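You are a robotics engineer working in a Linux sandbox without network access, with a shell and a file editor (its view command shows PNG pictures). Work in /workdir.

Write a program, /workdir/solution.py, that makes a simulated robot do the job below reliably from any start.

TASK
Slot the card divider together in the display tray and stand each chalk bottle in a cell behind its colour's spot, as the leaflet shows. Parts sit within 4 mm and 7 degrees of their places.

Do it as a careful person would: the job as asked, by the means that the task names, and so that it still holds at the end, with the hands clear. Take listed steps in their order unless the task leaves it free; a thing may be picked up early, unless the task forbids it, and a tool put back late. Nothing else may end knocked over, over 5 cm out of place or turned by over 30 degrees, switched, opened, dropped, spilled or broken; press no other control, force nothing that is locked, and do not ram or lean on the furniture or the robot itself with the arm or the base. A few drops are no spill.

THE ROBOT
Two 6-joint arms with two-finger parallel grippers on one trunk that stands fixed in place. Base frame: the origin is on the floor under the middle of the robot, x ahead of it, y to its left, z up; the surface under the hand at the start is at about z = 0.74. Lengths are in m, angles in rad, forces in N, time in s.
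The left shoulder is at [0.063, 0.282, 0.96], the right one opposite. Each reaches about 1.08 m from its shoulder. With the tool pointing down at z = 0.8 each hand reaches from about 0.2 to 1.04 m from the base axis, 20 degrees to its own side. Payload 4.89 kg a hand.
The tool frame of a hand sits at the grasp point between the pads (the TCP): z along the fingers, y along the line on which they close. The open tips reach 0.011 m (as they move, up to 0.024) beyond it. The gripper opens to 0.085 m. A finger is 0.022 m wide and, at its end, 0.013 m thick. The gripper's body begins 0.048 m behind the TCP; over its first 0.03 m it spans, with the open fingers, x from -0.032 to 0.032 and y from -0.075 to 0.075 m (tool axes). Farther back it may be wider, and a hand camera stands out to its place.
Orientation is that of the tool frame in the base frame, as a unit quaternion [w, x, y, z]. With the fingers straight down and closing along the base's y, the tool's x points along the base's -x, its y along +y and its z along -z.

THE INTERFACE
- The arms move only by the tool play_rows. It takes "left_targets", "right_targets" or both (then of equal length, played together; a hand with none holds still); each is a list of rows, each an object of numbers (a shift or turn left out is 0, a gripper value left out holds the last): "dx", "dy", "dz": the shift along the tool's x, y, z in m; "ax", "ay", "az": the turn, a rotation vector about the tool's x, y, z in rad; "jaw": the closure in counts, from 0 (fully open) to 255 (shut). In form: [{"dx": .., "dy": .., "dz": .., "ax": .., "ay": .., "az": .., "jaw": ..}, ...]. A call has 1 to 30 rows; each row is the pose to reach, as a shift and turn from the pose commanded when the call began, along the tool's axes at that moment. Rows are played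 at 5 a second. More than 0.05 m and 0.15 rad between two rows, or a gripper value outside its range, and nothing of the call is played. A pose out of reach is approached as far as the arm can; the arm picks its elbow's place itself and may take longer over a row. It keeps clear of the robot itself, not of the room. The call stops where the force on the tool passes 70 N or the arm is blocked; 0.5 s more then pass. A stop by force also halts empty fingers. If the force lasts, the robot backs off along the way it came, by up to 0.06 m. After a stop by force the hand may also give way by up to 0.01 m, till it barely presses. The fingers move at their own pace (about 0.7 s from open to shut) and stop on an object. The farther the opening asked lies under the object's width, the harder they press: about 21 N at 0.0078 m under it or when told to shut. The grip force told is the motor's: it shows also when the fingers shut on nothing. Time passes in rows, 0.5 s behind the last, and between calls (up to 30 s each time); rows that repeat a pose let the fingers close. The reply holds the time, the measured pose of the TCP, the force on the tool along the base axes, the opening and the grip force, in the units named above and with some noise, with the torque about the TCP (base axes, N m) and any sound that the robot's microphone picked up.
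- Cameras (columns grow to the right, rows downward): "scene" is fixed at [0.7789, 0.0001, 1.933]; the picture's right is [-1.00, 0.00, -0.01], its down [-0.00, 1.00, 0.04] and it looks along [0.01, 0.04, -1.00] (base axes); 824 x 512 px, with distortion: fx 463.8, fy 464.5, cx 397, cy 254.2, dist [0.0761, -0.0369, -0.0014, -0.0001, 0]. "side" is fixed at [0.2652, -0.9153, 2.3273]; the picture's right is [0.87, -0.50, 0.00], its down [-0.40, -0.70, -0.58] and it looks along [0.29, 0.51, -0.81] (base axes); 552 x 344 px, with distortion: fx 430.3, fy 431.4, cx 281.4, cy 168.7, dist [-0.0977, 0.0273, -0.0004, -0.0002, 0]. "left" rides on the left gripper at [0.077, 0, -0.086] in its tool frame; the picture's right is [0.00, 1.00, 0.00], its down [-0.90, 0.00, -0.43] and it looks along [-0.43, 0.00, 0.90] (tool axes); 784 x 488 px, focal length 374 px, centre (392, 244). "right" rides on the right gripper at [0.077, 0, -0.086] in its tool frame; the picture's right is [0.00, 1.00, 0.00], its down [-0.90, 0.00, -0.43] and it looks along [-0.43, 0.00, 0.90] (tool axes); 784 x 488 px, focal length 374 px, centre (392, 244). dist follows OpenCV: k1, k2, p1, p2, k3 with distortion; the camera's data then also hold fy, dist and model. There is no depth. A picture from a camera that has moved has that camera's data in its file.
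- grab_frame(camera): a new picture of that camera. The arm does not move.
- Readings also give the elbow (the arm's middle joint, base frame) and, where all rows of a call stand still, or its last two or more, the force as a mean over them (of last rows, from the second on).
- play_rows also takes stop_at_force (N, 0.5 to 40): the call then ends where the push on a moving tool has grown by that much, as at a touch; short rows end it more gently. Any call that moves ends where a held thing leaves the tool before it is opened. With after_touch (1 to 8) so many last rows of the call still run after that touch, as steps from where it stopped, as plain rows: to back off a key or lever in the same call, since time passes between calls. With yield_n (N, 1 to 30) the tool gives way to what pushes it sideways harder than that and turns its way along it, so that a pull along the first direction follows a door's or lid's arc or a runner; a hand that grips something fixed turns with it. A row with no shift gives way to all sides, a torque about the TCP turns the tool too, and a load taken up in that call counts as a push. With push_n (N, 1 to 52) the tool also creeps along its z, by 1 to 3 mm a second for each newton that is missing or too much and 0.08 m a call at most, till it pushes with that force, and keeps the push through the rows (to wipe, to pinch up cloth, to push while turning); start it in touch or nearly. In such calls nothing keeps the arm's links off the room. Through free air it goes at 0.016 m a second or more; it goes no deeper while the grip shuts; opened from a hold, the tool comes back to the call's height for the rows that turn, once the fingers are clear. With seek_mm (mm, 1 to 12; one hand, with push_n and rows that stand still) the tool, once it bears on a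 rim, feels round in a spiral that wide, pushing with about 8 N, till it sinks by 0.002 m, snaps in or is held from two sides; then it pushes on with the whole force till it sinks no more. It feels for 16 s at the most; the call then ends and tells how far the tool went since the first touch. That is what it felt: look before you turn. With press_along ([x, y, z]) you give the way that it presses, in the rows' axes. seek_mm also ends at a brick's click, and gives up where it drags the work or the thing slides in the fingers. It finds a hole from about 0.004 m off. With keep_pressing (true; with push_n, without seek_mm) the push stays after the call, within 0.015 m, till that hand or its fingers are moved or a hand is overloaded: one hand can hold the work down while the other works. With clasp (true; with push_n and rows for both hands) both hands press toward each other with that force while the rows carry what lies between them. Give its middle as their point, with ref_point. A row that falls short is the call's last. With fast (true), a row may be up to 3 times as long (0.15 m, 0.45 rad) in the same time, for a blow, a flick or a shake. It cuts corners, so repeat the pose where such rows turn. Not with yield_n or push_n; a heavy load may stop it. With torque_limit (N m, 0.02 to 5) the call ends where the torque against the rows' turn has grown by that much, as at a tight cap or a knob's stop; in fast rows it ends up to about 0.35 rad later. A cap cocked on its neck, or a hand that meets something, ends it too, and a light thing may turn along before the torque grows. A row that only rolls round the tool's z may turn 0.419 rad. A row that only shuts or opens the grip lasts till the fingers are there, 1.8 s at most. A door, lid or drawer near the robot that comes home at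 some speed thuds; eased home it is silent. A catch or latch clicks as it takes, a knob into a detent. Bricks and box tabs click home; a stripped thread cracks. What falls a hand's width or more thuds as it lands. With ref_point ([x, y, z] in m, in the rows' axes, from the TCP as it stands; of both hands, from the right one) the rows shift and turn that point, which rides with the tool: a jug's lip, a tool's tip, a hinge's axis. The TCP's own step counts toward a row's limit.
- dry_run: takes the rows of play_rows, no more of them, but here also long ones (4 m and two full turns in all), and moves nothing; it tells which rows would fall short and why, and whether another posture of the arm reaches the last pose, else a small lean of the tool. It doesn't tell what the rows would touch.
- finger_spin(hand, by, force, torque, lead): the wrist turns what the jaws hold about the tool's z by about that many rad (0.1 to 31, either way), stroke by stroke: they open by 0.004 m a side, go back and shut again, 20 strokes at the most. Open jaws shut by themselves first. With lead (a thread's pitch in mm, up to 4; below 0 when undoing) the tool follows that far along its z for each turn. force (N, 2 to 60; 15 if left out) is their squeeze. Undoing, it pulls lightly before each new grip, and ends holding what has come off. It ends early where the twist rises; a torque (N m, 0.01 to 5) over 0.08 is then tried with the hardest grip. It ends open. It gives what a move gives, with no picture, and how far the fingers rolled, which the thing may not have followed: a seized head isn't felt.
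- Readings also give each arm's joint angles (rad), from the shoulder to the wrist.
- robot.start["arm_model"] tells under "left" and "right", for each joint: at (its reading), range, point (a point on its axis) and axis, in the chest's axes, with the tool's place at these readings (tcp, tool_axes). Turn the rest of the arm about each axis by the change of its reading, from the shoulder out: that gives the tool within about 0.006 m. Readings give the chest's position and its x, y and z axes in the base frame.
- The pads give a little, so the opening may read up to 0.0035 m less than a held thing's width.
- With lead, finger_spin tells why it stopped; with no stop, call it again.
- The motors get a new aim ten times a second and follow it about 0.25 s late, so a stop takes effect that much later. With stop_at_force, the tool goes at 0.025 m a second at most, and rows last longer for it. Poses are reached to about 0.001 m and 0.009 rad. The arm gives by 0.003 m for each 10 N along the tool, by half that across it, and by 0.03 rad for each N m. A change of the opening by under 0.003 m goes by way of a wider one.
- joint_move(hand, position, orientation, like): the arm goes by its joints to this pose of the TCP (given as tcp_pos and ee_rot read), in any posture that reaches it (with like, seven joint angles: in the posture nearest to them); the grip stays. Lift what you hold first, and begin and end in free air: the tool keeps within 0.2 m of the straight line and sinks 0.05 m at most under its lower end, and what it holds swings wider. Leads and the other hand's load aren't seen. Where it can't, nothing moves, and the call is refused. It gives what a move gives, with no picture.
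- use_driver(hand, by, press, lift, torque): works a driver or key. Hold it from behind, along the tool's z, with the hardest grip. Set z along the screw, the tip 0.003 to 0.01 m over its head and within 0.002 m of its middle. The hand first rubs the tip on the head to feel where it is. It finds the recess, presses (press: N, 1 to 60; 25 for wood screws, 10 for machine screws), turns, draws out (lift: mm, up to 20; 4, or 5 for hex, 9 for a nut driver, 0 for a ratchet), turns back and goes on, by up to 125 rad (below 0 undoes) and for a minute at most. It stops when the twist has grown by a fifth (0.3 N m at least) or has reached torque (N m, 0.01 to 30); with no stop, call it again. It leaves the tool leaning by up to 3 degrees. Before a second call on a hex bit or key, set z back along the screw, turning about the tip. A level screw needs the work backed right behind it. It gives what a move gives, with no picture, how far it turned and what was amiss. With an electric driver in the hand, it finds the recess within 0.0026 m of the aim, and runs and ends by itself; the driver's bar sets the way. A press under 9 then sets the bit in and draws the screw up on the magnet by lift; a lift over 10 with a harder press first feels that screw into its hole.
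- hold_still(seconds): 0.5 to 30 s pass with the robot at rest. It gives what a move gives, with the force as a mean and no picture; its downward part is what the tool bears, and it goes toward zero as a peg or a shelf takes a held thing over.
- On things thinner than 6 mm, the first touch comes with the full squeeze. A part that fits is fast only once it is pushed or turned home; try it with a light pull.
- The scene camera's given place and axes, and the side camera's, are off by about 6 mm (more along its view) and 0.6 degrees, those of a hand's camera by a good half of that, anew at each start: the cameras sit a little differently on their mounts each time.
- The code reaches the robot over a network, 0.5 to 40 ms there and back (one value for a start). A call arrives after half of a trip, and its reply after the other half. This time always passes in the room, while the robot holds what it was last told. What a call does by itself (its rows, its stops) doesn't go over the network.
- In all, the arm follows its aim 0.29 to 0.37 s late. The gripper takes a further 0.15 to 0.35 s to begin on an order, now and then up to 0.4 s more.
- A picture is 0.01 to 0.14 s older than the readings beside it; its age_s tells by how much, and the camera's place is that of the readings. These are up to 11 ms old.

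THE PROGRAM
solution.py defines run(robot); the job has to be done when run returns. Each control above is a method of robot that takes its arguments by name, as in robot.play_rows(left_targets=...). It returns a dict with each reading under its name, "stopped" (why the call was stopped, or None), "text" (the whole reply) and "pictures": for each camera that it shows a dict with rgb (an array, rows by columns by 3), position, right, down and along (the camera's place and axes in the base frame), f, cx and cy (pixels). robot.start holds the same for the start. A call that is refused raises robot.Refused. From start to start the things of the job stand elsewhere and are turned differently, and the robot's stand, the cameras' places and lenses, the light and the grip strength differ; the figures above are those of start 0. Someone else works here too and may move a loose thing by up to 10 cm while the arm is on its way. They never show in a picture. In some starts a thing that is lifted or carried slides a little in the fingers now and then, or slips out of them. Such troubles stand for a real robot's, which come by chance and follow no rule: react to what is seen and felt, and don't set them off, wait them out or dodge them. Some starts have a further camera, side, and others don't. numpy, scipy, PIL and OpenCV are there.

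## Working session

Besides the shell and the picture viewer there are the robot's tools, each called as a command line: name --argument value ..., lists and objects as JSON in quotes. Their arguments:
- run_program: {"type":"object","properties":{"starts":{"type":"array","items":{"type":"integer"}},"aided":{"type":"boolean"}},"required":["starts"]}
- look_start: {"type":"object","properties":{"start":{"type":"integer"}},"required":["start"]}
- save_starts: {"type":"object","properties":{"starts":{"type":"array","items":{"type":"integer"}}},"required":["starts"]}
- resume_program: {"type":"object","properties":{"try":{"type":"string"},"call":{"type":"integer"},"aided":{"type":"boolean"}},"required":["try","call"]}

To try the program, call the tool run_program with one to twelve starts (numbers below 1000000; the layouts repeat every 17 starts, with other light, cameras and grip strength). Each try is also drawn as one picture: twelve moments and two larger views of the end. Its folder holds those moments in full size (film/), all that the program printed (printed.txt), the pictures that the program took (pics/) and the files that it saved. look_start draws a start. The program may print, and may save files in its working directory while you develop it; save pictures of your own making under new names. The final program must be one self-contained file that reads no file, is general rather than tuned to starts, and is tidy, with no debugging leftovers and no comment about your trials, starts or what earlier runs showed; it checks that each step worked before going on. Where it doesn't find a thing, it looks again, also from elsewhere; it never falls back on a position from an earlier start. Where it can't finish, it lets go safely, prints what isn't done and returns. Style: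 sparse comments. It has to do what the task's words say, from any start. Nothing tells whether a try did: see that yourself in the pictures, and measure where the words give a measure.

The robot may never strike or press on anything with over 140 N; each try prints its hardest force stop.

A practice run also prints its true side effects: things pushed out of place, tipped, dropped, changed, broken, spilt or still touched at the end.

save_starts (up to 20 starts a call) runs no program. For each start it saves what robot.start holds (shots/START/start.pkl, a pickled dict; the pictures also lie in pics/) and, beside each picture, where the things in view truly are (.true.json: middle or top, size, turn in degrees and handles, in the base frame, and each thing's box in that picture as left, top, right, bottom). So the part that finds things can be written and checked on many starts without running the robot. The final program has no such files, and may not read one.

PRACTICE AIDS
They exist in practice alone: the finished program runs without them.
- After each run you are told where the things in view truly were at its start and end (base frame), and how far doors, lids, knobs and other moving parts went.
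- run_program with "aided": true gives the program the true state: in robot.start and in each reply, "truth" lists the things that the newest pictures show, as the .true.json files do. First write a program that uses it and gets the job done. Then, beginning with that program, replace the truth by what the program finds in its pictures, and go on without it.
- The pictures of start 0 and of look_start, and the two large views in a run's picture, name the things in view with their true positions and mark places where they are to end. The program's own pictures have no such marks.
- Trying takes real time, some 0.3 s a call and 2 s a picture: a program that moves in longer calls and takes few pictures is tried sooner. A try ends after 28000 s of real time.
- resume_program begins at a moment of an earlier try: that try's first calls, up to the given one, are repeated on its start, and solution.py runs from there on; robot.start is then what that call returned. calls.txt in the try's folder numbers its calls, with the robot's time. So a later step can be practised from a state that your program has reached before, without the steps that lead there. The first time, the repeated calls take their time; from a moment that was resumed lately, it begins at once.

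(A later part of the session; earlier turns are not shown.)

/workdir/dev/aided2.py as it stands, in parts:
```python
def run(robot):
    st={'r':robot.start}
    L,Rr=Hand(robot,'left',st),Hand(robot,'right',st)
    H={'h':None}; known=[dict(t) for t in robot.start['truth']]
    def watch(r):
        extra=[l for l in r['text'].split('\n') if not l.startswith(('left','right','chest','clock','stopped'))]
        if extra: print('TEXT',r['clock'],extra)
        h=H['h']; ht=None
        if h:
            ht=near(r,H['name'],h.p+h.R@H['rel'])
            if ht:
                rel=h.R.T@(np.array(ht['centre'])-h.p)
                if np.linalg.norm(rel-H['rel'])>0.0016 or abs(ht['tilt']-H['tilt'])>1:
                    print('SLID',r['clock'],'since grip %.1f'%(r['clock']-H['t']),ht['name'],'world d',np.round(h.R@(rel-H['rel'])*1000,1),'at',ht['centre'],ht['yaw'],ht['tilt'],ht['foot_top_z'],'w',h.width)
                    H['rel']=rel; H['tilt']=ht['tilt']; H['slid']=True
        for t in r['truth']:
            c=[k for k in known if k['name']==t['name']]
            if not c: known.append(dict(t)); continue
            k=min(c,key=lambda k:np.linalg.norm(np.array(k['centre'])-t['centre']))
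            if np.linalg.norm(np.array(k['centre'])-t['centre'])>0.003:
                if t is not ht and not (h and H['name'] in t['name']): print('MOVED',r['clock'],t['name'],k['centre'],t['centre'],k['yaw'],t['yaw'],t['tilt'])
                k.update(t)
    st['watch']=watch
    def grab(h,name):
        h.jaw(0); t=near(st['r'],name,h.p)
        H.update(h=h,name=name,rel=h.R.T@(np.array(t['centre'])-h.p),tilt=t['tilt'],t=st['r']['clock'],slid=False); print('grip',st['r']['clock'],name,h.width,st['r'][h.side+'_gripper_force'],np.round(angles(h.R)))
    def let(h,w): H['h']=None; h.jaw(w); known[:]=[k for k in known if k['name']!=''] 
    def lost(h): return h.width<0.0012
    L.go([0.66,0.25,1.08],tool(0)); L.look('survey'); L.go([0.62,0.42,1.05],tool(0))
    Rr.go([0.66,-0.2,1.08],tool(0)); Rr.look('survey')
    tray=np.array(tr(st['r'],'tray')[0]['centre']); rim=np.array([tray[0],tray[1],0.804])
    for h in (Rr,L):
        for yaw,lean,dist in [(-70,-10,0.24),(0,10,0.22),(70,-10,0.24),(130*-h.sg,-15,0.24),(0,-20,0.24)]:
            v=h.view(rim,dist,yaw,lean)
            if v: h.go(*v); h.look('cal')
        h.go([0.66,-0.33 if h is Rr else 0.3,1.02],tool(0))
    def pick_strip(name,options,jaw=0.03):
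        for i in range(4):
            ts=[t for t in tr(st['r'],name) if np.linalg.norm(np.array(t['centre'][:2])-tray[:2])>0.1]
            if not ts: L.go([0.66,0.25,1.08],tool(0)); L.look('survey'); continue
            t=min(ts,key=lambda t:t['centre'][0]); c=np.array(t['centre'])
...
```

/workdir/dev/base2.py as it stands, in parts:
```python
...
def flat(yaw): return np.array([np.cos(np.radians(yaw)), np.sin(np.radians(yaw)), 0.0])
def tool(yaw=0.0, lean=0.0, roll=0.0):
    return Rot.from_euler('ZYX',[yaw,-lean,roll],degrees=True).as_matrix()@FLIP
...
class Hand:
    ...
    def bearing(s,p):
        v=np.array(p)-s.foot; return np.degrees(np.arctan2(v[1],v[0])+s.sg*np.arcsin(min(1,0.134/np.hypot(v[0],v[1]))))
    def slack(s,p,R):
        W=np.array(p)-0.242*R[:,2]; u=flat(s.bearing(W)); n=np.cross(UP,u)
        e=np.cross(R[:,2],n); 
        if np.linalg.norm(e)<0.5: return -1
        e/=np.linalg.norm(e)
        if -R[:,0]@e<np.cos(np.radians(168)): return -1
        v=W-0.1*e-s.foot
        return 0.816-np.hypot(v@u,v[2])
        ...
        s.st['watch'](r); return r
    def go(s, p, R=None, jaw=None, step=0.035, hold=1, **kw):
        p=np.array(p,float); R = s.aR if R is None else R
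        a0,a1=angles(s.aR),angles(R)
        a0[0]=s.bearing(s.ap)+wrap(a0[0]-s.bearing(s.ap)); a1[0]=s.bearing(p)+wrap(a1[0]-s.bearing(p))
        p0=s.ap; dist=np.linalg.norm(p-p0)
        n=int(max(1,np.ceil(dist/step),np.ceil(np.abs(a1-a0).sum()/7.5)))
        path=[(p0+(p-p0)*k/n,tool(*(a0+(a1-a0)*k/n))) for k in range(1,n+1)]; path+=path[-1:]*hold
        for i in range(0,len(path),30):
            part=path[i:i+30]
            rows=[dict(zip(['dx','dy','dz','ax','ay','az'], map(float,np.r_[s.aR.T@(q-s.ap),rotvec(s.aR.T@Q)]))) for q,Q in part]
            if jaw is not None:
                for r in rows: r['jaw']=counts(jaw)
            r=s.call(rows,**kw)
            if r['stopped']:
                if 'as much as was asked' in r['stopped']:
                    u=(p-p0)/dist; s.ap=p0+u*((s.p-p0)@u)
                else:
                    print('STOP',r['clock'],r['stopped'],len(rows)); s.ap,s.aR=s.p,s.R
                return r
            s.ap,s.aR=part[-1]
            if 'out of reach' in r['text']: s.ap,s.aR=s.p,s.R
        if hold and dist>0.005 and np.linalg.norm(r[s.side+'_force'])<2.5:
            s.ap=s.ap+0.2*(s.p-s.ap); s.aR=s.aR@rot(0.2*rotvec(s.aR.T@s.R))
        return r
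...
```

View /workdir/v/a.png

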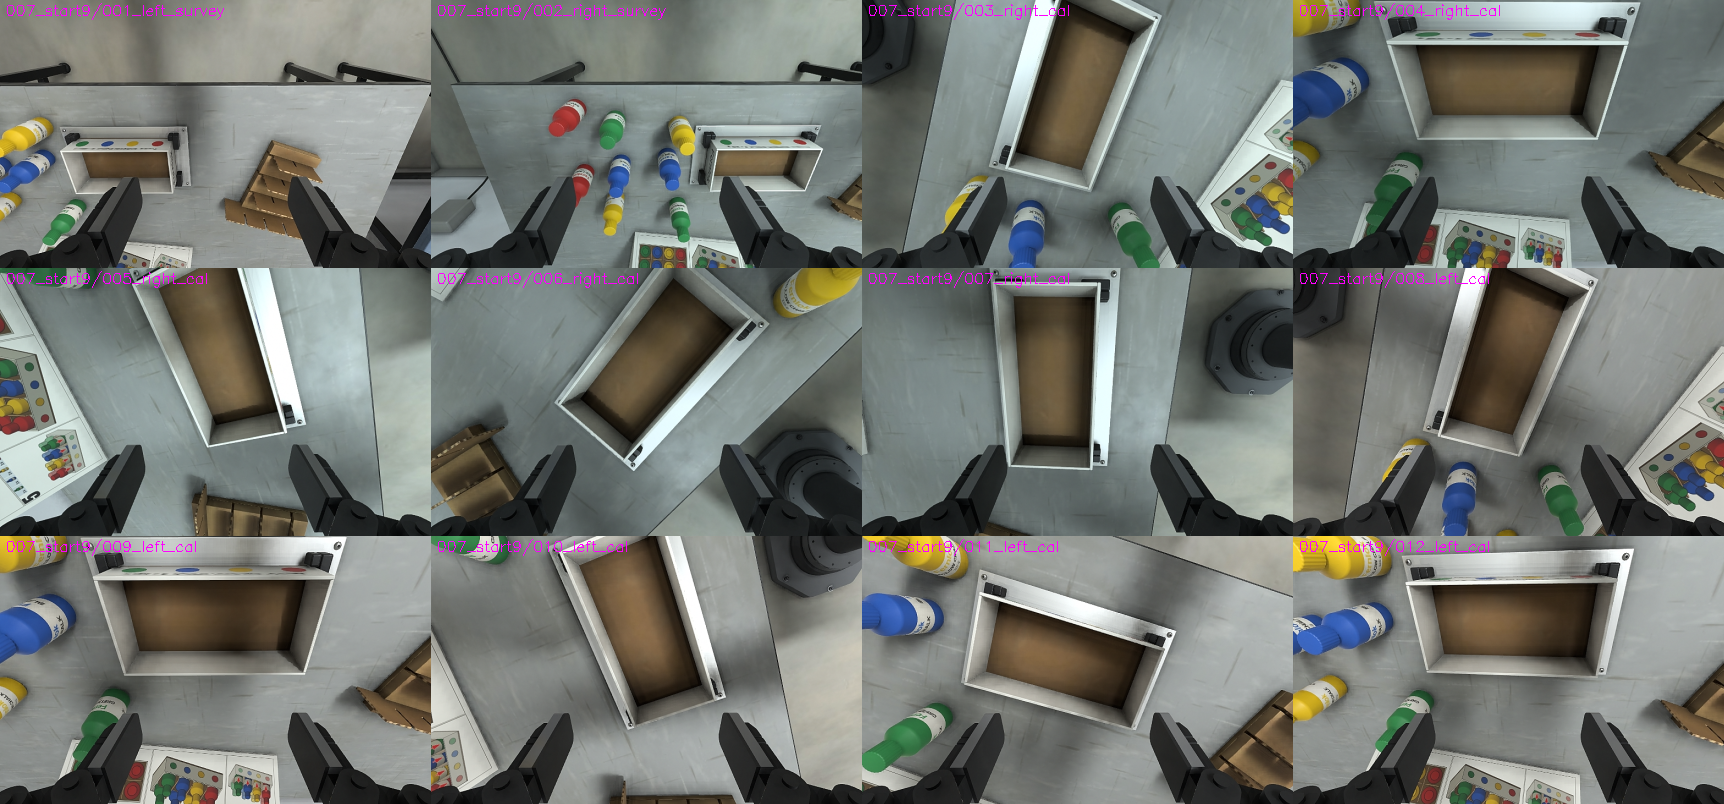

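View /workdir/v/b.png

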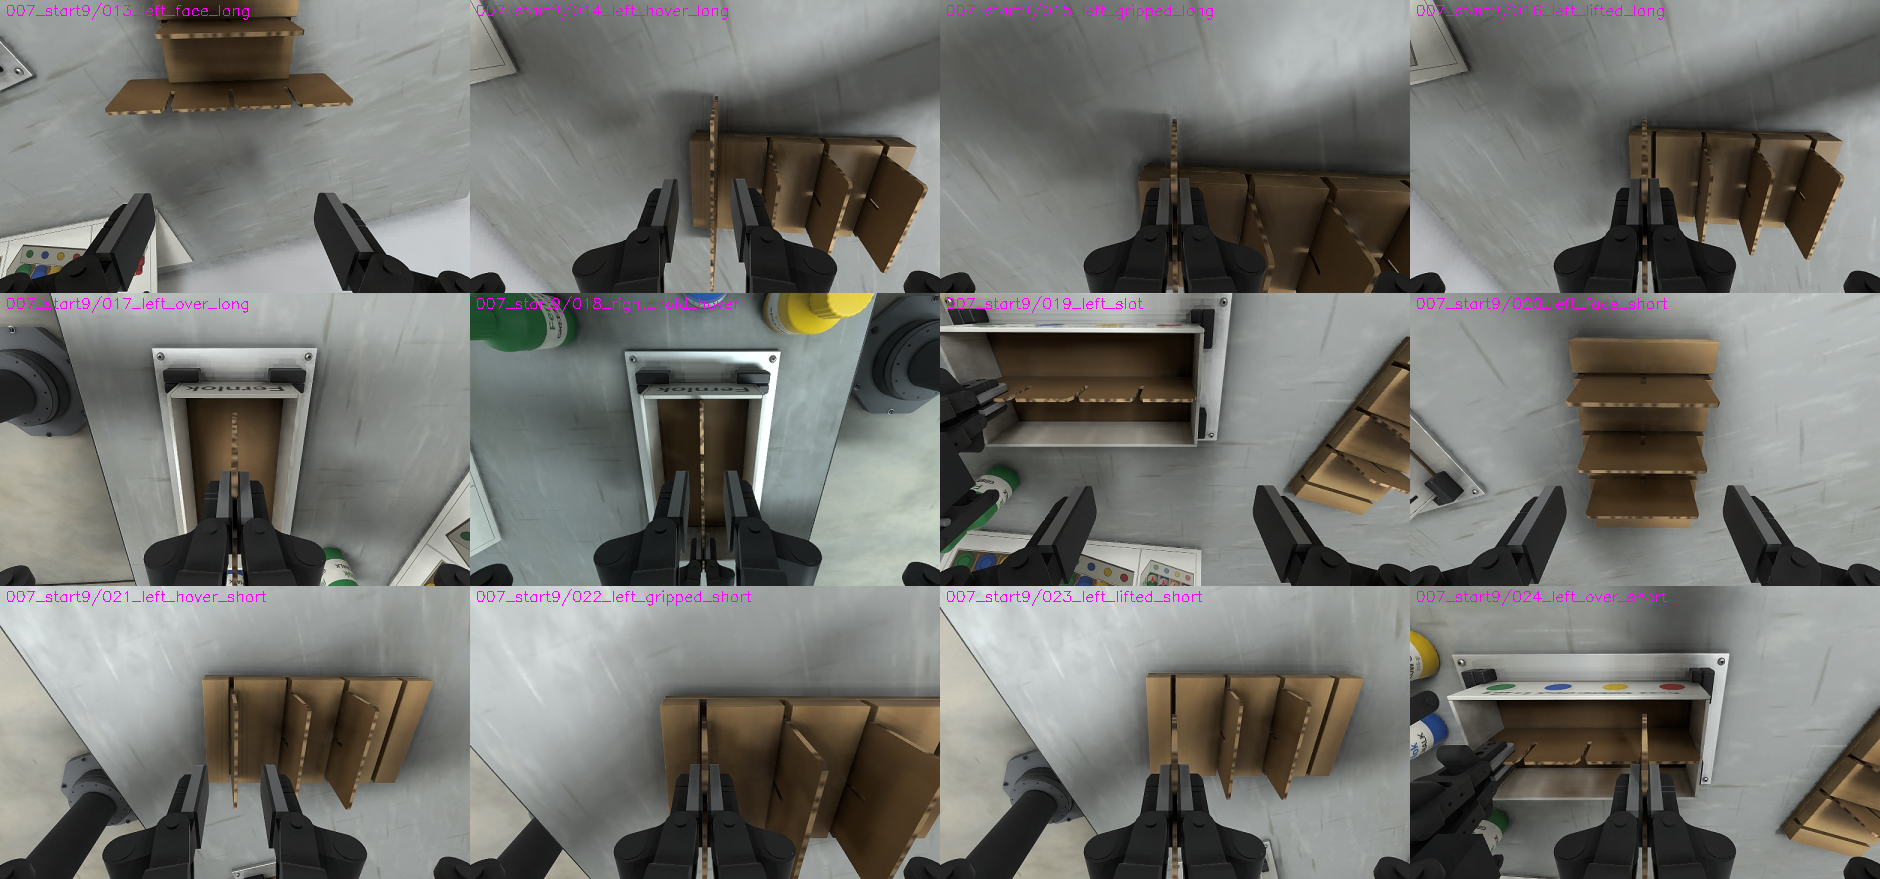

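```bash
cd /workdir; python3 - <<'E'
s=open('dev/base2.py').read()
s=s.replace("""path=[(p0+(p-p0)*k/n,tool(*(a0+(a1-a0)*k/n))) for k in range(1,n+1)]; path+=path[-1:]*hold
""","""path=[]
        for k in range(1,n+1):
            q,Q=p0+(p-p0)*k/n,tool(*(a0+(a1-a0)*k/n))
            for _ in range(30):
                if k==n or not -1<s.slack(q,Q)<0.006: break
                q=q-0.004*flat(s.bearing(q))
            path.append((q,Q))
        path+=path[-1:]*hold
""")
s=s.replace("if 'out of reach' in r['text']: s.ap,s.aR=s.p,s.R","if 'out of reach' in r['text'] and np.linalg.norm(s.p-s.ap)>0.004 and i+30>=len(path): s.ap,s.aR=s.p,s.R")
s=s.replace("step=0.035, hold=1","step=0.03, hold=1")
open('dev/base2.py','w').write(s)
s=open('dev/aided2.py').read()
a=s.index("        for t in r['truth']:\n            c=[k"); b=s.index("    st['watch']=watch")
s=s[:a]+"""        from scipy.optimize import linear_sum_assignment as lsa
        for name in {t['name'] for t in r['truth']}:
            A=[t for t in r['truth'] if t['name']==name]; B=[k for k in known if k['name']==name]
            D=np.array([[np.linalg.norm(np.array(k['centre'])-t['centre'])**0.5 for k in B] for t in A]).reshape(len(A),len(B))
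            ii,jj=lsa(D)
            for i,j in zip(ii,jj):
                t,k=A[i],B[j]
                if D[i,j]**2>0.004:
                    if not (h and H['name'] in name): print('MOVED',r['clock'],name,k['centre'],t['centre'],k['yaw'],t['yaw'],t['tilt'],'R',Rr.p,'L',L.p)
                    k.update(t)
            known.extend(dict(A[i]) for i in range(len(A)) if i not in ii)
"""+s[b:]
s=s.replace("def run(robot):","def run(robot):\n    import sys\n    sys.stdout=open('log.txt','w',buffering=1)")
s=s.replace("(130*-h.sg,-15,0.24)","(115*-h.sg,-15,0.26)").replace("(-70,-10,0.24)","(-70,-10,0.26)").replace("(70,-10,0.24)","(70,-10,0.26)")
open('dev/aided2.py','w').write(s)
E
cat dev/base2.py dev/aided2.py > solution.py
```

```text
(no output)
```

run_program --starts '[8,1,2,3,4,5,6,7,10,11,12,15]' --aided true

```text
start 8: the program ran to its end; ended at 111 s after 65 calls; force stops 0; side effects: dt long is still touched; dt short0 is still touched; picture: runs/008_start8/film.png
truly, at the start (base frame, m): long divider strip middle [0.919, 0.151, 0.783], turned -79.0 degrees; short divider strip middle [0.757, 0.12, 0.783], turned -79.0 degrees; short divider strip middle [0.811, 0.13, 0.783], turned -79.0 degrees; short divider strip middle [0.865, 0.141, 0.783], turned -79.0 degrees; red chalk bottle middle [0.886, -0.536, 0.795], turned 128.0 degrees; red chalk bottle middle [0.756, -0.512, 0.795], turned 19.0 degrees; yellow chalk bottle middle [0.717, -0.308, 0.795], turned -107.0 degrees; yellow chalk bottle middle [1.064, -0.362, 0.795], turned -81.0 degrees; blue chalk bottle middle [0.812, -0.33, 0.795], turned -79.0 degrees; blue chalk bottle middle [0.889, -0.444, 0.795], turned 69.0 degrees; green chalk bottle middle [0.971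, -0.318, 0.795], turned -163.0 degrees; green chalk bottle middle [0.775, -0.41, 0.795], turned -69.0 degrees; grooved block middle [0.838, 0.135, 0.752], turned -79.0 degrees; display tray middle [0.84, -0.1, 0.775], turned -90.0 degrees
truly, at the end (base frame, m): long divider strip middle [0.839, -0.101, 0.785], turned -90.0 degrees; short divider strip middle [0.84, -0.047, 0.812], turned 0.0 degrees; short divider strip middle [0.811, 0.13, 0.783], turned -79.0 degrees; short divider strip middle [0.865, 0.141, 0.783], turned -79.0 degrees; red chalk bottle middle [0.886, -0.536, 0.795], turned 128.0 degrees; red chalk bottle middle [0.756, -0.512, 0.795], turned 19.0 degrees; yellow chalk bottle middle [0.717, -0.308, 0.795], turned -107.0 degrees; yellow chalk bottle middle [1.064, -0.362, 0.795], turned -81.0 degrees; blue chalk bottle middle [0.812, -0.33, 0.795], turned -79.0 degrees; blue chalk bottle middle [0.889, -0.444, 0.795], turned 69.0 degrees; green chalk bottle middle [0.971, -0.318, 0.795], turned -163.0 degrees; green chalk bottle middle [0.775, -0.41, 0.795], turned -69.0 degrees; display tray middle [0.841, -0.101, 0.775], turned -90.0 degrees; grooved block middle [0.838, 0.135, 0.752], turned -79.0 degrees; leaflet middle [1.172, 0.001, 0.873], turned -85.0 degrees

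start 1: the program ran to its end; ended at 111 s after 65 calls; force stops 0; side effects: dt long is still touched; dt short0 is still touched; picture: runs/008_start1/film.png
truly, at the start (base frame, m): long divider strip middle [0.804, 0.282, 0.783], turned -70.0 degrees; short divider strip middle [0.649, 0.226, 0.783], turned -70.0 degrees; short divider strip middle [0.701, 0.245, 0.783], turned -70.0 degrees; short divider strip middle [0.753, 0.264, 0.783], turned -70.0 degrees; red chalk bottle middle [0.805, -0.486, 0.795], turned 174.0 degrees; red chalk bottle middle [0.64, -0.518, 0.795], turned -18.0 degrees; yellow chalk bottle middle [0.638, -0.305, 0.795], turned -62.0 degrees; yellow chalk bottle middle [0.948, -0.377, 0.795], turned -119.0 degrees; blue chalk bottle middle [0.719, -0.317, 0.795], turned 34.0 degrees; blue chalk bottle middle [0.858, -0.416, 0.795], turned 78.0 degrees; green chalk bottle middle [0.901, -0.252, 0.795], turned 160.0 degrees; green chalk bottle middle [0.737, -0.398, 0.795], turned -14.0 degrees; grooved block middle [0.727, 0.254, 0.752], turned -70.0 degrees; display tray middle [0.74, -0.1, 0.775], turned -90.0 degrees
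truly, at the end (base frame, m): long divider strip middle [0.737, -0.1, 0.785], turned -90.0 degrees; short divider strip middle [0.741, -0.047, 0.819], turned 0.0 degrees; short divider strip middle [0.7, 0.244, 0.783], turned -70.0 degrees; short divider strip middle [0.752, 0.263, 0.783], turned -70.0 degrees; red chalk bottle middle [0.805, -0.486, 0.795], turned 174.0 degrees; red chalk bottle middle [0.64, -0.518, 0.795], turned -18.0 degrees; yellow chalk bottle middle [0.638, -0.305, 0.795], turned -62.0 degrees; yellow chalk bottle middle [0.948, -0.377, 0.795], turned -119.0 degrees; blue chalk bottle middle [0.719, -0.317, 0.795], turned 34.0 degrees; blue chalk bottle middle [0.858, -0.416, 0.795], turned 78.0 degrees; green chalk bottle middle [0.901, -0.252, 0.795], turned 160.0 degrees; green chalk bottle middle [0.737, -0.398, 0.795], turned -14.0 degrees; display tray middle [0.74, -0.1, 0.775], turned -90.0 degrees; grooved block middle [0.726, 0.254, 0.752], turned -70.0 degrees; leaflet middle [1.114, -0.21, 0.873], turned -84.0 degrees

start 2: the program ran to its end; ended at 392 s after 224 calls; force stops 0; side effects: none; picture: runs/008_start2/film.png
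truly, at the start (base frame, m): long divider strip middle [0.942, 0.278, 0.783], turned -107.0 degrees; short divider strip middle [0.784, 0.326, 0.783], turned -107.0 degrees; short divider strip middle [0.837, 0.31, 0.783], turned -107.0 degrees; short divider strip middle [0.889, 0.294, 0.783], turned -107.0 degrees; red chalk bottle middle [0.794, -0.386, 0.795], turned 148.0 degrees; red chalk bottle middle [0.678, -0.389, 0.795], turned -8.0 degrees; yellow chalk bottle middle [0.71, -0.222, 0.795], turned -87.0 degrees; yellow chalk bottle middle [0.883, -0.358, 0.795], turned -95.0 degrees; blue chalk bottle middle [0.79, -0.229, 0.795], turned 46.0 degrees; blue chalk bottle middle [0.777, -0.309, 0.795], turned 93.0 degrees; green chalk bottle middle [0.922, -0.219, 0.795], turned -149.0 degrees; green chalk bottle middle [0.673, -0.304, 0.795], turned -15.0 degrees; display tray middle [0.79, 0.0, 0.775], turned -90.0 degrees; grooved block middle [0.863, 0.302, 0.752], turned -107.0 degrees
truly, at the end (base frame, m): long divider strip middle [0.79, 0.001, 0.785], turned 90.0 degrees; short divider strip middle [0.79, 0.053, 0.785], turned 0.0 degrees; short divider strip middle [0.79, -0.052, 0.785], turned 0.0 degrees; short divider strip middle [0.789, 0.001, 0.785], turned 0.0 degrees; red chalk bottle middle [0.817, 0.078, 0.805], turned -179.0 degrees; red chalk bottle middle [0.762, 0.079, 0.805], turned 28.0 degrees; yellow chalk bottle middle [0.817, 0.027, 0.805], turned -71.0 degrees; yellow chalk bottle middle [0.763, 0.027, 0.805], turned -67.0 degrees; blue chalk bottle middle [0.816, -0.028, 0.805], turned 60.0 degrees; blue chalk bottle middle [0.763, -0.028, 0.805], turned 115.0 degrees; green chalk bottle middle [0.816, -0.08, 0.805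], turned -138.0 degrees; green chalk bottle middle [0.764, -0.077, 0.805], turned 3.0 degrees; display tray middle [0.79, 0.0, 0.775], turned -90.0 degrees; leaflet middle [1.148, -0.02, 0.873], turned -77.0 degrees; grooved block middle [0.863, 0.302, 0.752], turned -107.0 degrees

start 3: the program ran to its end; ended at 373 s after 224 calls; force stops 0; side effects: none; picture: runs/008_start3/film.png
truly, at the start (base frame, m): long divider strip middle [0.902, 0.225, 0.783], turned -98.0 degrees; short divider strip middle [0.738, 0.248, 0.783], turned -98.0 degrees; short divider strip middle [0.793, 0.24, 0.783], turned -98.0 degrees; short divider strip middle [0.847, 0.233, 0.783], turned -98.0 degrees; red chalk bottle middle [0.83, -0.497, 0.795], turned 123.0 degrees; red chalk bottle middle [0.725, -0.486, 0.795], turned 19.0 degrees; yellow chalk bottle middle [0.729, -0.329, 0.795], turned -81.0 degrees; yellow chalk bottle middle [0.962, -0.422, 0.795], turned -146.0 degrees; blue chalk bottle middle [0.912, -0.257, 0.795], turned -177.0 degrees; blue chalk bottle middle [0.799, -0.369, 0.795], turned 95.0 degrees; green chalk bottle middle [0.892, -0.335, 0.795], turned -159.0 degrees; green chalk bottle middle [0.73, -0.401, 0.795], turned -25.0 degrees; display tray middle [0.79, -0.1, 0.775], turned -90.0 degrees; grooved block middle [0.82, 0.236, 0.752], turned -98.0 degrees
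truly, at the end (base frame, m): long divider strip middle [0.791, -0.101, 0.785], turned -90.0 degrees; short divider strip middle [0.79, -0.048, 0.785], turned 0.0 degrees; short divider strip middle [0.791, -0.153, 0.785], turned 0.0 degrees; short divider strip middle [0.79, -0.101, 0.785], turned 0.0 degrees; red chalk bottle middle [0.816, -0.022, 0.805], turned 157.0 degrees; red chalk bottle middle [0.765, -0.02, 0.805], turned 56.0 degrees; yellow chalk bottle middle [0.817, -0.073, 0.805], turned -62.0 degrees; yellow chalk bottle middle [0.764, -0.072, 0.805], turned -121.0 degrees; blue chalk bottle middle [0.817, -0.126, 0.805], turned -167.0 degrees; blue chalk bottle middle [0.762, -0.125, 0.805], turned 114.0 degrees; green chalk bottle middle [0.816, -0.18, 0.805], turned -148.0 degrees; green chalk bottle middle [0.763, -0.18, 0.805], turned -6.0 degrees; display tray middle [0.79, -0.1, 0.775], turned -90.0 degrees; leaflet middle [1.071, -0.116, 0.873], turned -86.0 degrees; grooved block middle [0.82, 0.236, 0.752], turned -98.0 degrees

start 4: the program ran to its end; ended at 374 s after 224 calls; force stops 0; side effects: none; picture: runs/008_start4/film.png
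truly, at the start (base frame, m): long divider strip middle [0.869, 0.178, 0.783], turned -104.0 degrees; short divider strip middle [0.709, 0.219, 0.783], turned -104.0 degrees; short divider strip middle [0.762, 0.205, 0.783], turned -104.0 degrees; short divider strip middle [0.816, 0.192, 0.783], turned -104.0 degrees; red chalk bottle middle [0.827, -0.587, 0.795], turned 133.0 degrees; red chalk bottle middle [0.719, -0.582, 0.795], turned 10.0 degrees; yellow chalk bottle middle [0.658, -0.359, 0.795], turned -52.0 degrees; yellow chalk bottle middle [0.868, -0.497, 0.795], turned -105.0 degrees; blue chalk bottle middle [0.735, -0.385, 0.795], turned 75.0 degrees; blue chalk bottle middle [0.777, -0.475, 0.795], turned 90.0 degrees; green chalk bottle middle [0.923, -0.314, 0.795], turned 93.0 degrees; green chalk bottle middle [0.638, -0.446, 0.795], turned -147.0 degrees; grooved block middle [0.789, 0.198, 0.752], turned -104.0 degrees; display tray middle [0.74, -0.15, 0.775], turned -90.0 degrees
truly, at the end (base frame, m): long divider strip middle [0.74, -0.15, 0.785], turned -90.0 degrees; short divider strip middle [0.74, -0.097, 0.785], turned 0.0 degrees; short divider strip middle [0.741, -0.203, 0.785], turned 0.0 degrees; short divider strip middle [0.74, -0.149, 0.785], turned 0.0 degrees; red chalk bottle middle [0.766, -0.071, 0.805], turned 172.0 degrees; red chalk bottle middle [0.714, -0.071, 0.805], turned 53.0 degrees; yellow chalk bottle middle [0.767, -0.123, 0.805], turned -33.0 degrees; yellow chalk bottle middle [0.714, -0.124, 0.805], turned -76.0 degrees; blue chalk bottle middle [0.767, -0.176, 0.805], turned 92.0 degrees; blue chalk bottle middle [0.714, -0.177, 0.805], turned 115.0 degrees; green chalk bottle middle [0.768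, -0.229, 0.805], turned 99.0 degrees; green chalk bottle middle [0.713, -0.229, 0.805], turned -126.0 degrees; display tray middle [0.74, -0.15, 0.775], turned -90.0 degrees; leaflet middle [1.052, -0.049, 0.873], turned -89.0 degrees; grooved block middle [0.789, 0.198, 0.752], turned -104.0 degrees

start 5: the program ran to its end; ended at 371 s after 224 calls; force stops 0; side effects: none; picture: runs/008_start5/film.png
truly, at the start (base frame, m): long divider strip middle [0.937, 0.11, 0.783], turned -97.0 degrees; short divider strip middle [0.774, 0.131, 0.783], turned -97.0 degrees; short divider strip middle [0.828, 0.124, 0.783], turned -97.0 degrees; short divider strip middle [0.883, 0.117, 0.783], turned -97.0 degrees; red chalk bottle middle [0.801, -0.5, 0.795], turned 147.0 degrees; red chalk bottle middle [0.634, -0.527, 0.795], turned 25.0 degrees; yellow chalk bottle middle [0.621, -0.295, 0.795], turned -64.0 degrees; yellow chalk bottle middle [0.908, -0.302, 0.795], turned -72.0 degrees; blue chalk bottle middle [0.718, -0.301, 0.795], turned 44.0 degrees; blue chalk bottle middle [0.805, -0.402, 0.795], turned 77.0 degrees; green chalk bottle middle [0.821, -0.299, 0.795], turned -143.0 degrees; green chalk bottle middle [0.666, -0.387, 0.795], turned -29.0 degrees; display tray middle [0.74, -0.1, 0.775], turned -90.0 degrees; grooved block middle [0.856, 0.12, 0.752], turned -97.0 degrees
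truly, at the end (base frame, m): long divider strip middle [0.74, -0.1, 0.785], turned -90.0 degrees; short divider strip middle [0.74, -0.047, 0.785], turned 0.0 degrees; short divider strip middle [0.74, -0.153, 0.785], turned 0.0 degrees; short divider strip middle [0.74, -0.1, 0.785], turned 0.0 degrees; red chalk bottle middle [0.766, -0.02, 0.805], turned -174.0 degrees; red chalk bottle middle [0.712, -0.019, 0.805], turned 70.0 degrees; yellow chalk bottle middle [0.767, -0.075, 0.805], turned -46.0 degrees; yellow chalk bottle middle [0.713, -0.074, 0.805], turned -53.0 degrees; blue chalk bottle middle [0.767, -0.126, 0.805], turned 58.0 degrees; blue chalk bottle middle [0.713, -0.127, 0.805], turned 100.0 degrees; green chalk bottle middle [0.767, -0.179, 0.805], turned -133.0 degrees; green chalk bottle middle [0.713, -0.179, 0.805], turned -10.0 degrees; display tray middle [0.741, -0.1, 0.775], turned -90.0 degrees; grooved block middle [0.861, 0.12, 0.752], turned -98.0 degrees; leaflet middle [1.128, -0.15, 0.873], turned -91.0 degrees

start 6: the program ran to its end; ended at 107 s after 65 calls; force stops 0; side effects: dt long is still touched; dt short0 is still touched; picture: runs/008_start6/film.png
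truly, at the start (base frame, m): long divider strip middle [0.917, 0.31, 0.783], turned -107.0 degrees; short divider strip middle [0.76, 0.359, 0.783], turned -107.0 degrees; short divider strip middle [0.812, 0.343, 0.783], turned -107.0 degrees; short divider strip middle [0.865, 0.326, 0.783], turned -107.0 degrees; red chalk bottle middle [0.8, -0.398, 0.795], turned 134.0 degrees; red chalk bottle middle [0.68, -0.439, 0.795], turned 35.0 degrees; yellow chalk bottle middle [0.646, -0.224, 0.795], turned -104.0 degrees; yellow chalk bottle middle [0.846, -0.319, 0.795], turned -121.0 degrees; blue chalk bottle middle [0.747, -0.201, 0.795], turned 65.0 degrees; blue chalk bottle middle [0.736, -0.289, 0.795], turned 98.0 degrees; green chalk bottle middle [0.862, -0.211, 0.795], turned 169.0 degrees; green chalk bottle middle [0.652, -0.359, 0.795], turned -21.0 degrees; grooved block middle [0.838, 0.335, 0.752], turned -107.0 degrees; display tray middle [0.74, 0.0, 0.775], turned -90.0 degrees
truly, at the end (base frame, m): long divider strip middle [0.738, 0.0, 0.785], turned -90.0 degrees; short divider strip middle [0.739, 0.053, 0.813], turned 0.0 degrees; short divider strip middle [0.812, 0.343, 0.783], turned -107.0 degrees; short divider strip middle [0.865, 0.327, 0.783], turned -107.0 degrees; red chalk bottle middle [0.8, -0.398, 0.795], turned 134.0 degrees; red chalk bottle middle [0.68, -0.439, 0.795], turned 35.0 degrees; yellow chalk bottle middle [0.646, -0.224, 0.795], turned -104.0 degrees; yellow chalk bottle middle [0.846, -0.319, 0.795], turned -121.0 degrees; blue chalk bottle middle [0.747, -0.201, 0.795], turned 65.0 degrees; blue chalk bottle middle [0.736, -0.289, 0.795], turned 98.0 degrees; green chalk bottle middle [0.862, -0.211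, 0.795], turned 169.0 degrees; green chalk bottle middle [0.652, -0.359, 0.795], turned -21.0 degrees; display tray middle [0.74, -0.001, 0.775], turned -90.0 degrees; grooved block middle [0.838, 0.335, 0.752], turned -107.0 degrees; leaflet middle [1.077, -0.053, 0.873], turned -105.0 degrees

start 7: the program ran to its end; ended at 373 s after 222 calls; force stops 0; side effects: none; picture: runs/008_start7/film.png
truly, at the start (base frame, m): long divider strip middle [0.9, 0.141, 0.783], turned -108.0 degrees; short divider strip middle [0.743, 0.191, 0.783], turned -108.0 degrees; short divider strip middle [0.795, 0.174, 0.783], turned -108.0 degrees; short divider strip middle [0.848, 0.157, 0.783], turned -108.0 degrees; red chalk bottle middle [0.844, -0.527, 0.795], turned 142.0 degrees; red chalk bottle middle [0.662, -0.485, 0.795], turned 9.0 degrees; yellow chalk bottle middle [0.643, -0.335, 0.795], turned -95.0 degrees; yellow chalk bottle middle [0.843, -0.4, 0.795], turned -55.0 degrees; blue chalk bottle middle [0.735, -0.319, 0.795], turned 34.0 degrees; blue chalk bottle middle [0.741, -0.4, 0.795], turned 82.0 degrees; green chalk bottle middle [0.909, -0.286, 0.795], turned 41.0 degrees; green chalk bottle middle [0.66, -0.41, 0.795], turned -43.0 degrees; grooved block middle [0.822, 0.166, 0.752], turned -108.0 degrees; display tray middle [0.74, -0.1, 0.775], turned -90.0 degrees
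truly, at the end (base frame, m): long divider strip middle [0.74, -0.1, 0.785], turned -90.0 degrees; short divider strip middle [0.74, -0.047, 0.785], turned 0.0 degrees; short divider strip middle [0.74, -0.153, 0.785], turned 0.0 degrees; short divider strip middle [0.74, -0.1, 0.785], turned 0.0 degrees; red chalk bottle middle [0.767, -0.021, 0.805], turned 179.0 degrees; red chalk bottle middle [0.722, -0.53, 0.762], turned 53.0 degrees; yellow chalk bottle middle [0.767, -0.073, 0.805], turned -75.0 degrees; yellow chalk bottle middle [0.714, -0.075, 0.805], turned -29.0 degrees; blue chalk bottle middle [0.768, -0.127, 0.805], turned 53.0 degrees; blue chalk bottle middle [0.715, -0.127, 0.805], turned 104.0 degrees; green chalk bottle middle [0.766, -0.179, 0.805], turned 49.0 degrees; green chalk bottle middle [0.713, -0.18, 0.805], turned -22.0 degrees; display tray middle [0.741, -0.1, 0.775], turned -90.0 degrees; grooved block middle [0.821, 0.166, 0.752], turned -108.0 degrees; leaflet middle [1.104, -0.091, 0.873], turned -94.0 degrees

start 10: the program ran to its end; ended at 370 s after 224 calls; force stops 0; side effects: none; picture: runs/008_start10/film.png
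truly, at the start (base frame, m): long divider strip middle [0.89, 0.293, 0.783], turned -91.0 degrees; short divider strip middle [0.725, 0.295, 0.783], turned -91.0 degrees; short divider strip middle [0.78, 0.295, 0.783], turned -91.0 degrees; short divider strip middle [0.835, 0.294, 0.783], turned -91.0 degrees; red chalk bottle middle [0.891, -0.355, 0.795], turned 132.0 degrees; red chalk bottle middle [0.724, -0.396, 0.795], turned -17.0 degrees; yellow chalk bottle middle [0.697, -0.172, 0.795], turned -94.0 degrees; yellow chalk bottle middle [0.936, -0.266, 0.795], turned -61.0 degrees; blue chalk bottle middle [0.811, -0.144, 0.795], turned 59.0 degrees; blue chalk bottle middle [0.79, -0.295, 0.795], turned 126.0 degrees; green chalk bottle middle [0.924, -0.168, 0.795], turned -22.0 degrees; green chalk bottle middle [0.678, -0.274, 0.795], turned -59.0 degrees; display tray middle [0.79, 0.05, 0.775], turned -90.0 degrees
truly, at the end (base frame, m): long divider strip middle [0.79, 0.051, 0.785], turned -90.0 degrees; short divider strip middle [0.79, 0.103, 0.785], turned 0.0 degrees; short divider strip middle [0.791, -0.003, 0.785], turned 0.0 degrees; short divider strip middle [0.79, 0.051, 0.785], turned 0.0 degrees; red chalk bottle middle [0.816, 0.129, 0.805], turned 164.0 degrees; red chalk bottle middle [0.764, 0.131, 0.805], turned 21.0 degrees; yellow chalk bottle middle [0.816, 0.077, 0.805], turned -79.0 degrees; yellow chalk bottle middle [0.763, 0.076, 0.805], turned -36.0 degrees; blue chalk bottle middle [0.817, 0.024, 0.805], turned 70.0 degrees; blue chalk bottle middle [0.763, 0.024, 0.805], turned 150.0 degrees; green chalk bottle middle [0.818, -0.03, 0.805], turned -10.0 degrees; green chalk bottle middle [0.765, -0.03, 0.805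], turned -40.0 degrees; display tray middle [0.79, 0.05, 0.775], turned -90.0 degrees; grooved block middle [0.808, 0.294, 0.752], turned -91.0 degrees; leaflet middle [1.117, -0.085, 0.873], turned -84.0 degrees

start 11: the program ran to its end; ended at 382 s after 234 calls; force stops 0; side effects: none; picture: runs/008_start11/film.png
truly, at the start (base frame, m): long divider strip middle [0.959, 0.239, 0.783], turned -65.0 degrees; short divider strip middle [0.81, 0.17, 0.783], turned -65.0 degrees; short divider strip middle [0.859, 0.193, 0.783], turned -65.0 degrees; short divider strip middle [0.909, 0.216, 0.783], turned -65.0 degrees; red chalk bottle middle [0.878, -0.489, 0.795], turned 140.0 degrees; red chalk bottle middle [0.789, -0.539, 0.795], turned 6.0 degrees; yellow chalk bottle middle [0.676, -0.282, 0.795], turned -118.0 degrees; yellow chalk bottle middle [0.867, -0.411, 0.795], turned 75.0 degrees; blue chalk bottle middle [0.766, -0.315, 0.795], turned 32.0 degrees; blue chalk bottle middle [0.786, -0.443, 0.795], turned 105.0 degrees; green chalk bottle middle [0.948, -0.328, 0.795], turned -166.0 degrees; green chalk bottle middle [0.703, -0.409, 0.795], turned -37.0 degrees; display tray middle [0.79, -0.1, 0.775], turned -90.0 degrees; grooved block middle [0.884, 0.204, 0.752], turned -65.0 degrees
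truly, at the end (base frame, m): long divider strip middle [0.788, -0.1, 0.785], turned -90.0 degrees; short divider strip middle [0.788, -0.047, 0.785], turned 0.0 degrees; short divider strip middle [0.789, -0.153, 0.785], turned 0.0 degrees; short divider strip middle [0.789, -0.101, 0.785], turned 0.0 degrees; red chalk bottle middle [0.817, -0.02, 0.805], turned 173.0 degrees; red chalk bottle middle [0.763, -0.021, 0.805], turned 46.0 degrees; yellow chalk bottle middle [0.817, -0.073, 0.805], turned -103.0 degrees; yellow chalk bottle middle [0.764, -0.072, 0.805], turned 101.0 degrees; blue chalk bottle middle [0.816, -0.128, 0.805], turned 46.0 degrees; blue chalk bottle middle [0.763, -0.127, 0.805], turned 131.0 degrees; green chalk bottle middle [0.817, -0.179, 0.805], turned -155.0 degrees; green chalk bottle middle [0.763, -0.18, 0.805], turned -18.0 degrees; display tray middle [0.789, -0.1, 0.775], turned -90.0 degrees; grooved block middle [0.884, 0.204, 0.752], turned -65.0 degrees; leaflet middle [1.172, -0.158, 0.873], turned -86.0 degrees

start 12: the program ran to its end; ended at 390 s after 234 calls; force stops 0; side effects: none; picture: runs/008_start12/film.png
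truly, at the start (base frame, m): long divider strip middle [0.97, 0.273, 0.783], turned -56.0 degrees; short divider strip middle [0.833, 0.182, 0.783], turned -56.0 degrees; short divider strip middle [0.878, 0.212, 0.783], turned -56.0 degrees; short divider strip middle [0.924, 0.243, 0.783], turned -56.0 degrees; red chalk bottle middle [0.856, -0.47, 0.795], turned 142.0 degrees; red chalk bottle middle [0.775, -0.458, 0.795], turned 14.0 degrees; yellow chalk bottle middle [0.679, -0.226, 0.795], turned -107.0 degrees; yellow chalk bottle middle [0.918, -0.35, 0.795], turned -140.0 degrees; blue chalk bottle middle [0.769, -0.267, 0.795], turned 36.0 degrees; blue chalk bottle middle [0.828, -0.361, 0.795], turned 59.0 degrees; green chalk bottle middle [0.957, -0.272, 0.795], turned 158.0 degrees; green chalk bottle middle [0.706, -0.393, 0.795], turned 79.0 degrees; display tray middle [0.79, -0.05, 0.775], turned -90.0 degrees
truly, at the end (base frame, m): long divider strip middle [0.791, -0.051, 0.785], turned -90.0 degrees; short divider strip middle [0.791, 0.003, 0.785], turned 1.0 degrees; short divider strip middle [0.79, -0.103, 0.785], turned 0.0 degrees; short divider strip middle [0.791, -0.051, 0.785], turned 0.0 degrees; red chalk bottle middle [0.816, 0.029, 0.805], turned 177.0 degrees; red chalk bottle middle [0.762, 0.027, 0.805], turned 51.0 degrees; yellow chalk bottle middle [0.816, -0.022, 0.805], turned -95.0 degrees; yellow chalk bottle middle [0.764, -0.024, 0.805], turned -116.0 degrees; blue chalk bottle middle [0.818, -0.076, 0.805], turned 50.0 degrees; blue chalk bottle middle [0.763, -0.077, 0.805], turned 81.0 degrees; green chalk bottle middle [0.817, -0.129, 0.805], turned 169.0 degrees; green chalk bottle middle [0.763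, -0.131, 0.805], turned 101.0 degrees; display tray middle [0.79, -0.05, 0.775], turned -90.0 degrees; grooved block middle [0.899, 0.226, 0.752], turned -56.0 degrees; leaflet middle [1.164, -0.034, 0.873], turned -89.0 degrees

start 15: the program ran to its end; ended at 401 s after 234 calls; force stops 0; side effects: none; picture: runs/008_start15/film.png
truly, at the start (base frame, m): long divider strip middle [0.789, 0.154, 0.783], turned -119.0 degrees; short divider strip middle [0.645, 0.236, 0.783], turned -119.0 degrees; short divider strip middle [0.693, 0.209, 0.783], turned -119.0 degrees; short divider strip middle [0.741, 0.181, 0.783], turned -119.0 degrees; red chalk bottle middle [0.788, -0.55, 0.795], turned 157.0 degrees; red chalk bottle middle [0.696, -0.542, 0.795], turned -30.0 degrees; yellow chalk bottle middle [0.622, -0.338, 0.795], turned -109.0 degrees; yellow chalk bottle middle [0.92, -0.477, 0.795], turned -105.0 degrees; blue chalk bottle middle [0.76, -0.357, 0.795], turned 58.0 degrees; blue chalk bottle middle [0.733, -0.464, 0.795], turned 101.0 degrees; green chalk bottle middle [0.836, -0.359, 0.795], turned -157.0 degrees; green chalk bottle middle [0.629, -0.439, 0.795], turned -27.0 degrees; grooved block middle [0.717, 0.195, 0.752], turned -119.0 degrees; display tray middle [0.74, -0.15, 0.775], turned -90.0 degrees
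truly, at the end (base frame, m): long divider strip middle [0.74, -0.15, 0.785], turned -91.0 degrees; short divider strip middle [0.74, -0.097, 0.785], turned 0.0 degrees; short divider strip middle [0.739, -0.203, 0.785], turned 0.0 degrees; short divider strip middle [0.74, -0.15, 0.785], turned 0.0 degrees; red chalk bottle middle [0.767, -0.069, 0.805], turned -166.0 degrees; red chalk bottle middle [0.714, -0.07, 0.805], turned 11.0 degrees; yellow chalk bottle middle [0.767, -0.124, 0.805], turned -91.0 degrees; yellow chalk bottle middle [0.714, -0.124, 0.805], turned -79.0 degrees; blue chalk bottle middle [0.766, -0.176, 0.805], turned 72.0 degrees; blue chalk bottle middle [0.714, -0.176, 0.805], turned 126.0 degrees; green chalk bottle middle [0.768, -0.229, 0.805], turned -147.0 degrees; green chalk bottle middle [0.713, -0.229, 0.805], turned -4.0 degrees; display tray middle [0.74, -0.15, 0.775], turned -90.0 degrees; leaflet middle [1.017, -0.103, 0.873], turned -96.0 degrees; grooved block middle [0.717, 0.195, 0.752], turned -119.0 degrees
```

```bash
cd /workdir; for d in runs/008*; do echo == $d; grep -v -E '^(plan|grip)' $d/log.txt | cut -c1-220 | head -30; done
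```

```text
== runs/008_start1
JAM 110.7 [ 0.7164 -0.0467  0.853 ] F [-0.2, -0.8, 1.4] w 0.003 35.5 stopped in row 11 (left hand): the force on the tool changed []
[{'name': 'long divider strip', 'centre': [0.737, -0.1, 0.785], 'size': [0.207, 0.003, 0.07], 'yaw': -90.0, 'tilt': 0, 'foot_top_z': [0.75, 0.82]}, {'name': 'short divider strip', 'centre': [0.741, -0.047, 0.819], 'size'
== runs/008_start10
[([0.79, 0.051, 0.785], -90.0, 0), ([0.79, 0.103, 0.785], 0.0, 0), ([0.791, -0.003, 0.785], 0.0, 0), ([0.79, 0.051, 0.785], 0.0, 0)]
SLID 288.3 since grip 6.5 red chalk bottle world d [ -0.1   0.1 -11.5] at [0.763, 0.13, 0.921] 21.0 0 [0.866, 0.977] w 0.0266
== runs/008_start11
SLID 100.0 since grip 2.2 short divider strip world d [ -1.4   5.  -89.1] at [0.808, 0.174, 0.783] -65.0 0 [0.748, 0.818] w 0.0
STOP 100.0 stopped in row 6 (left hand): the held thing left the tool; the commanded pose is now the measured one 6
SLID 176.5 since grip 1.9 short divider strip world d [-0.9  0.3 -2.5] at [0.909, 0.217, 0.87] -65.0 3 [0.832, 0.908] w 0.0028
[([0.788, -0.1, 0.785], -90.0, 0), ([0.788, -0.047, 0.785], 0.0, 0), ([0.789, -0.153, 0.785], 0.0, 0), ([0.789, -0.101, 0.785], 0.0, 0)]
SLID 371.1 since grip 4.4 green chalk bottle world d [ 0.8 -0.2 -5.4] at [0.765, -0.179, 0.925] -18.0 0 [0.869, 0.98] w 0.0264
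SLID 376.1 since grip 9.4 green chalk bottle world d [-0.5  0.4 -5.6] at [0.763, -0.181, 0.807] -18.0 0 [0.751, 0.863] w 0.0264
== runs/008_start12
SLID 102.2 since grip 2.2 short divider strip world d [ -2.7  -0.7 -89.9] at [0.829, 0.182, 0.783] -56.0 6 [0.748, 0.818] w 0.0
STOP 102.2 stopped in row 6 (left hand): the held thing left the tool; the commanded pose is now the measured one 6
[([0.791, -0.051, 0.785], -91.0, 0), ([0.791, 0.003, 0.785], 0.0, 1), ([0.79, -0.103, 0.785], 0.0, 2), ([0.791, -0.051, 0.785], 0.0, 0)]
== runs/008_start15
[([0.74, -0.15, 0.785], -91.0, 0), ([0.74, -0.097, 0.785], 0.0, 0), ([0.739, -0.203, 0.785], 0.0, 0), ([0.74, -0.15, 0.785], 0.0, 0)]
SLID 373.1 since grip 2.0 green chalk bottle world d [   2.4    3.5 -122.1] at [0.63, -0.437, 0.795] -25.0 0 [0.74, 0.851] w 0.0
STOP 373.1 stopped in row 7 (right hand): the held thing left the tool; the commanded pose is now the measured one 7
LOST 373.1
== runs/008_start2
[([0.79, 0.001, 0.785], 90.0, 0), ([0.79, 0.053, 0.785], 0.0, 0), ([0.79, -0.052, 0.785], 0.0, 0), ([0.789, 0.001, 0.785], 0.0, 0)]
== runs/008_start3
[([0.79, -0.101, 0.785], -90.0, 0), ([0.79, -0.048, 0.785], 0.0, 0), ([0.791, -0.153, 0.785], 0.0, 0), ([0.79, -0.101, 0.785], 0.0, 0)]
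MOVED 301.8 red chalk bottle [0.766, -0.019, 0.809] [0.765, -0.02, 0.805] 56.0 56.0 0 R [ 0.7654 -0.0207  0.8652] L [0.6197 0.4497 1.018 ]
== runs/008_start4
[([0.74, -0.15, 0.785], -90.0, 0), ([0.74, -0.097, 0.785], 0.0, 0), ([0.741, -0.203, 0.785], 0.0, 0), ([0.739, -0.149, 0.785], 0.0, 0)]
== runs/008_start5
MOVED 61.7 short divider strip [0.828, 0.124, 0.783] [0.833, 0.124, 0.783] -97.0 -98.0 3 R [ 0.6592 -0.3298  1.0189] L [0.9443 0.1847 0.8186]
SLID 66.4 since grip 4.7 long divider strip world d [ 0.3 -0.   0.3] at [0.74, -0.099, 0.864] -90.0 0 [0.829, 0.9] w 0.0029
MOVED 133.5 short divider strip [0.883, 0.117, 0.783] [0.887, 0.117, 0.783] -97.0 -97.0 0 R [ 0.6605 -0.4213  0.9992] L [0.8366 0.1496 0.8189]
MOVED 135.4 grooved block [0.856, 0.12, 0.752] [0.861, 0.12, 0.752] -97.0 -98.0 0 R [ 0.6605 -0.4213  0.9992] L [0.8377 0.1494 0.9088]
SLID 166.8 since grip 5.5 short divider strip world d [-0.9 -0.1 -2.1] at [0.739, -0.1, 0.864] 0.0 3 [0.826, 0.901] w 0.0028
[([0.74, -0.1, 0.785], -90.0, 0), ([0.74, -0.047, 0.785], 0.0, 0), ([0.74, -0.153, 0.785], 0.0, 0), ([0.74, -0.1, 0.785], 0.0, 0)]
== runs/008_start6
JAM 106.7 [0.7112 0.0531 0.85  ] F [-0.3, -0.7, -0.1] w 0.0027 39.8 stopped in row 12 (left hand): the force on the tool changed []
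[{'name': 'long divider strip', 'centre': [0.738, 0.0, 0.785], 'size': [0.207, 0.003, 0.07], 'yaw': -90.0, 'tilt': 0, 'foot_top_z': [0.75, 0.821]}, {'name': 'short divider strip', 'centre': [0.739, 0.053, 0.813], 'size':
== runs/008_start7
[([0.74, -0.1, 0.785], -90.0, 0), ([0.74, -0.047, 0.785], 0.0, 0), ([0.74, -0.153, 0.785], 0.0, 0), ([0.74, -0.1, 0.785], 0.0, 0)]
SLID 259.0 since grip 9.6 blue chalk bottle world d [-0.5  0.9 -1.3] at [0.766, -0.126, 0.811] 53.0 1 [0.756, 0.867] w 0.027
SLID 297.6 since grip 1.9 red chalk bottle world d [  59.6  -43.6 -154. ] at [0.722, -0.53, 0.762] 53.0 90 [0.73, 0.794] w 0.0
STOP 297.6 stopped in row 7 (right hand): the held thing left the tool; the commanded pose is now the measured one 7
LOST 297.6
FALLEN {'name': 'red chalk bottle', 'centre': [0.722, -0.53, 0.762], 'size': [0.045, 0.045, 0.111], 'yaw': 53.0, 'tilt': 90, 'foot_top_z': [0.73, 0.794]}
== runs/008_start8
JAM 110.7 [ 0.814  -0.0474  0.8485] F [-0.2, -1.0, -0.3] w 0.0029 28.7 stopped in row 12 (left hand): the force on the tool changed []
[{'name': 'long divider strip', 'centre': [0.839, -0.101, 0.785], 'size': [0.207, 0.003, 0.07], 'yaw': -90.0, 'tilt': 0, 'foot_top_z': [0.75, 0.82]}, {'name': 'short divider strip', 'centre': [0.84, -0.047, 0.812], 'size
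```

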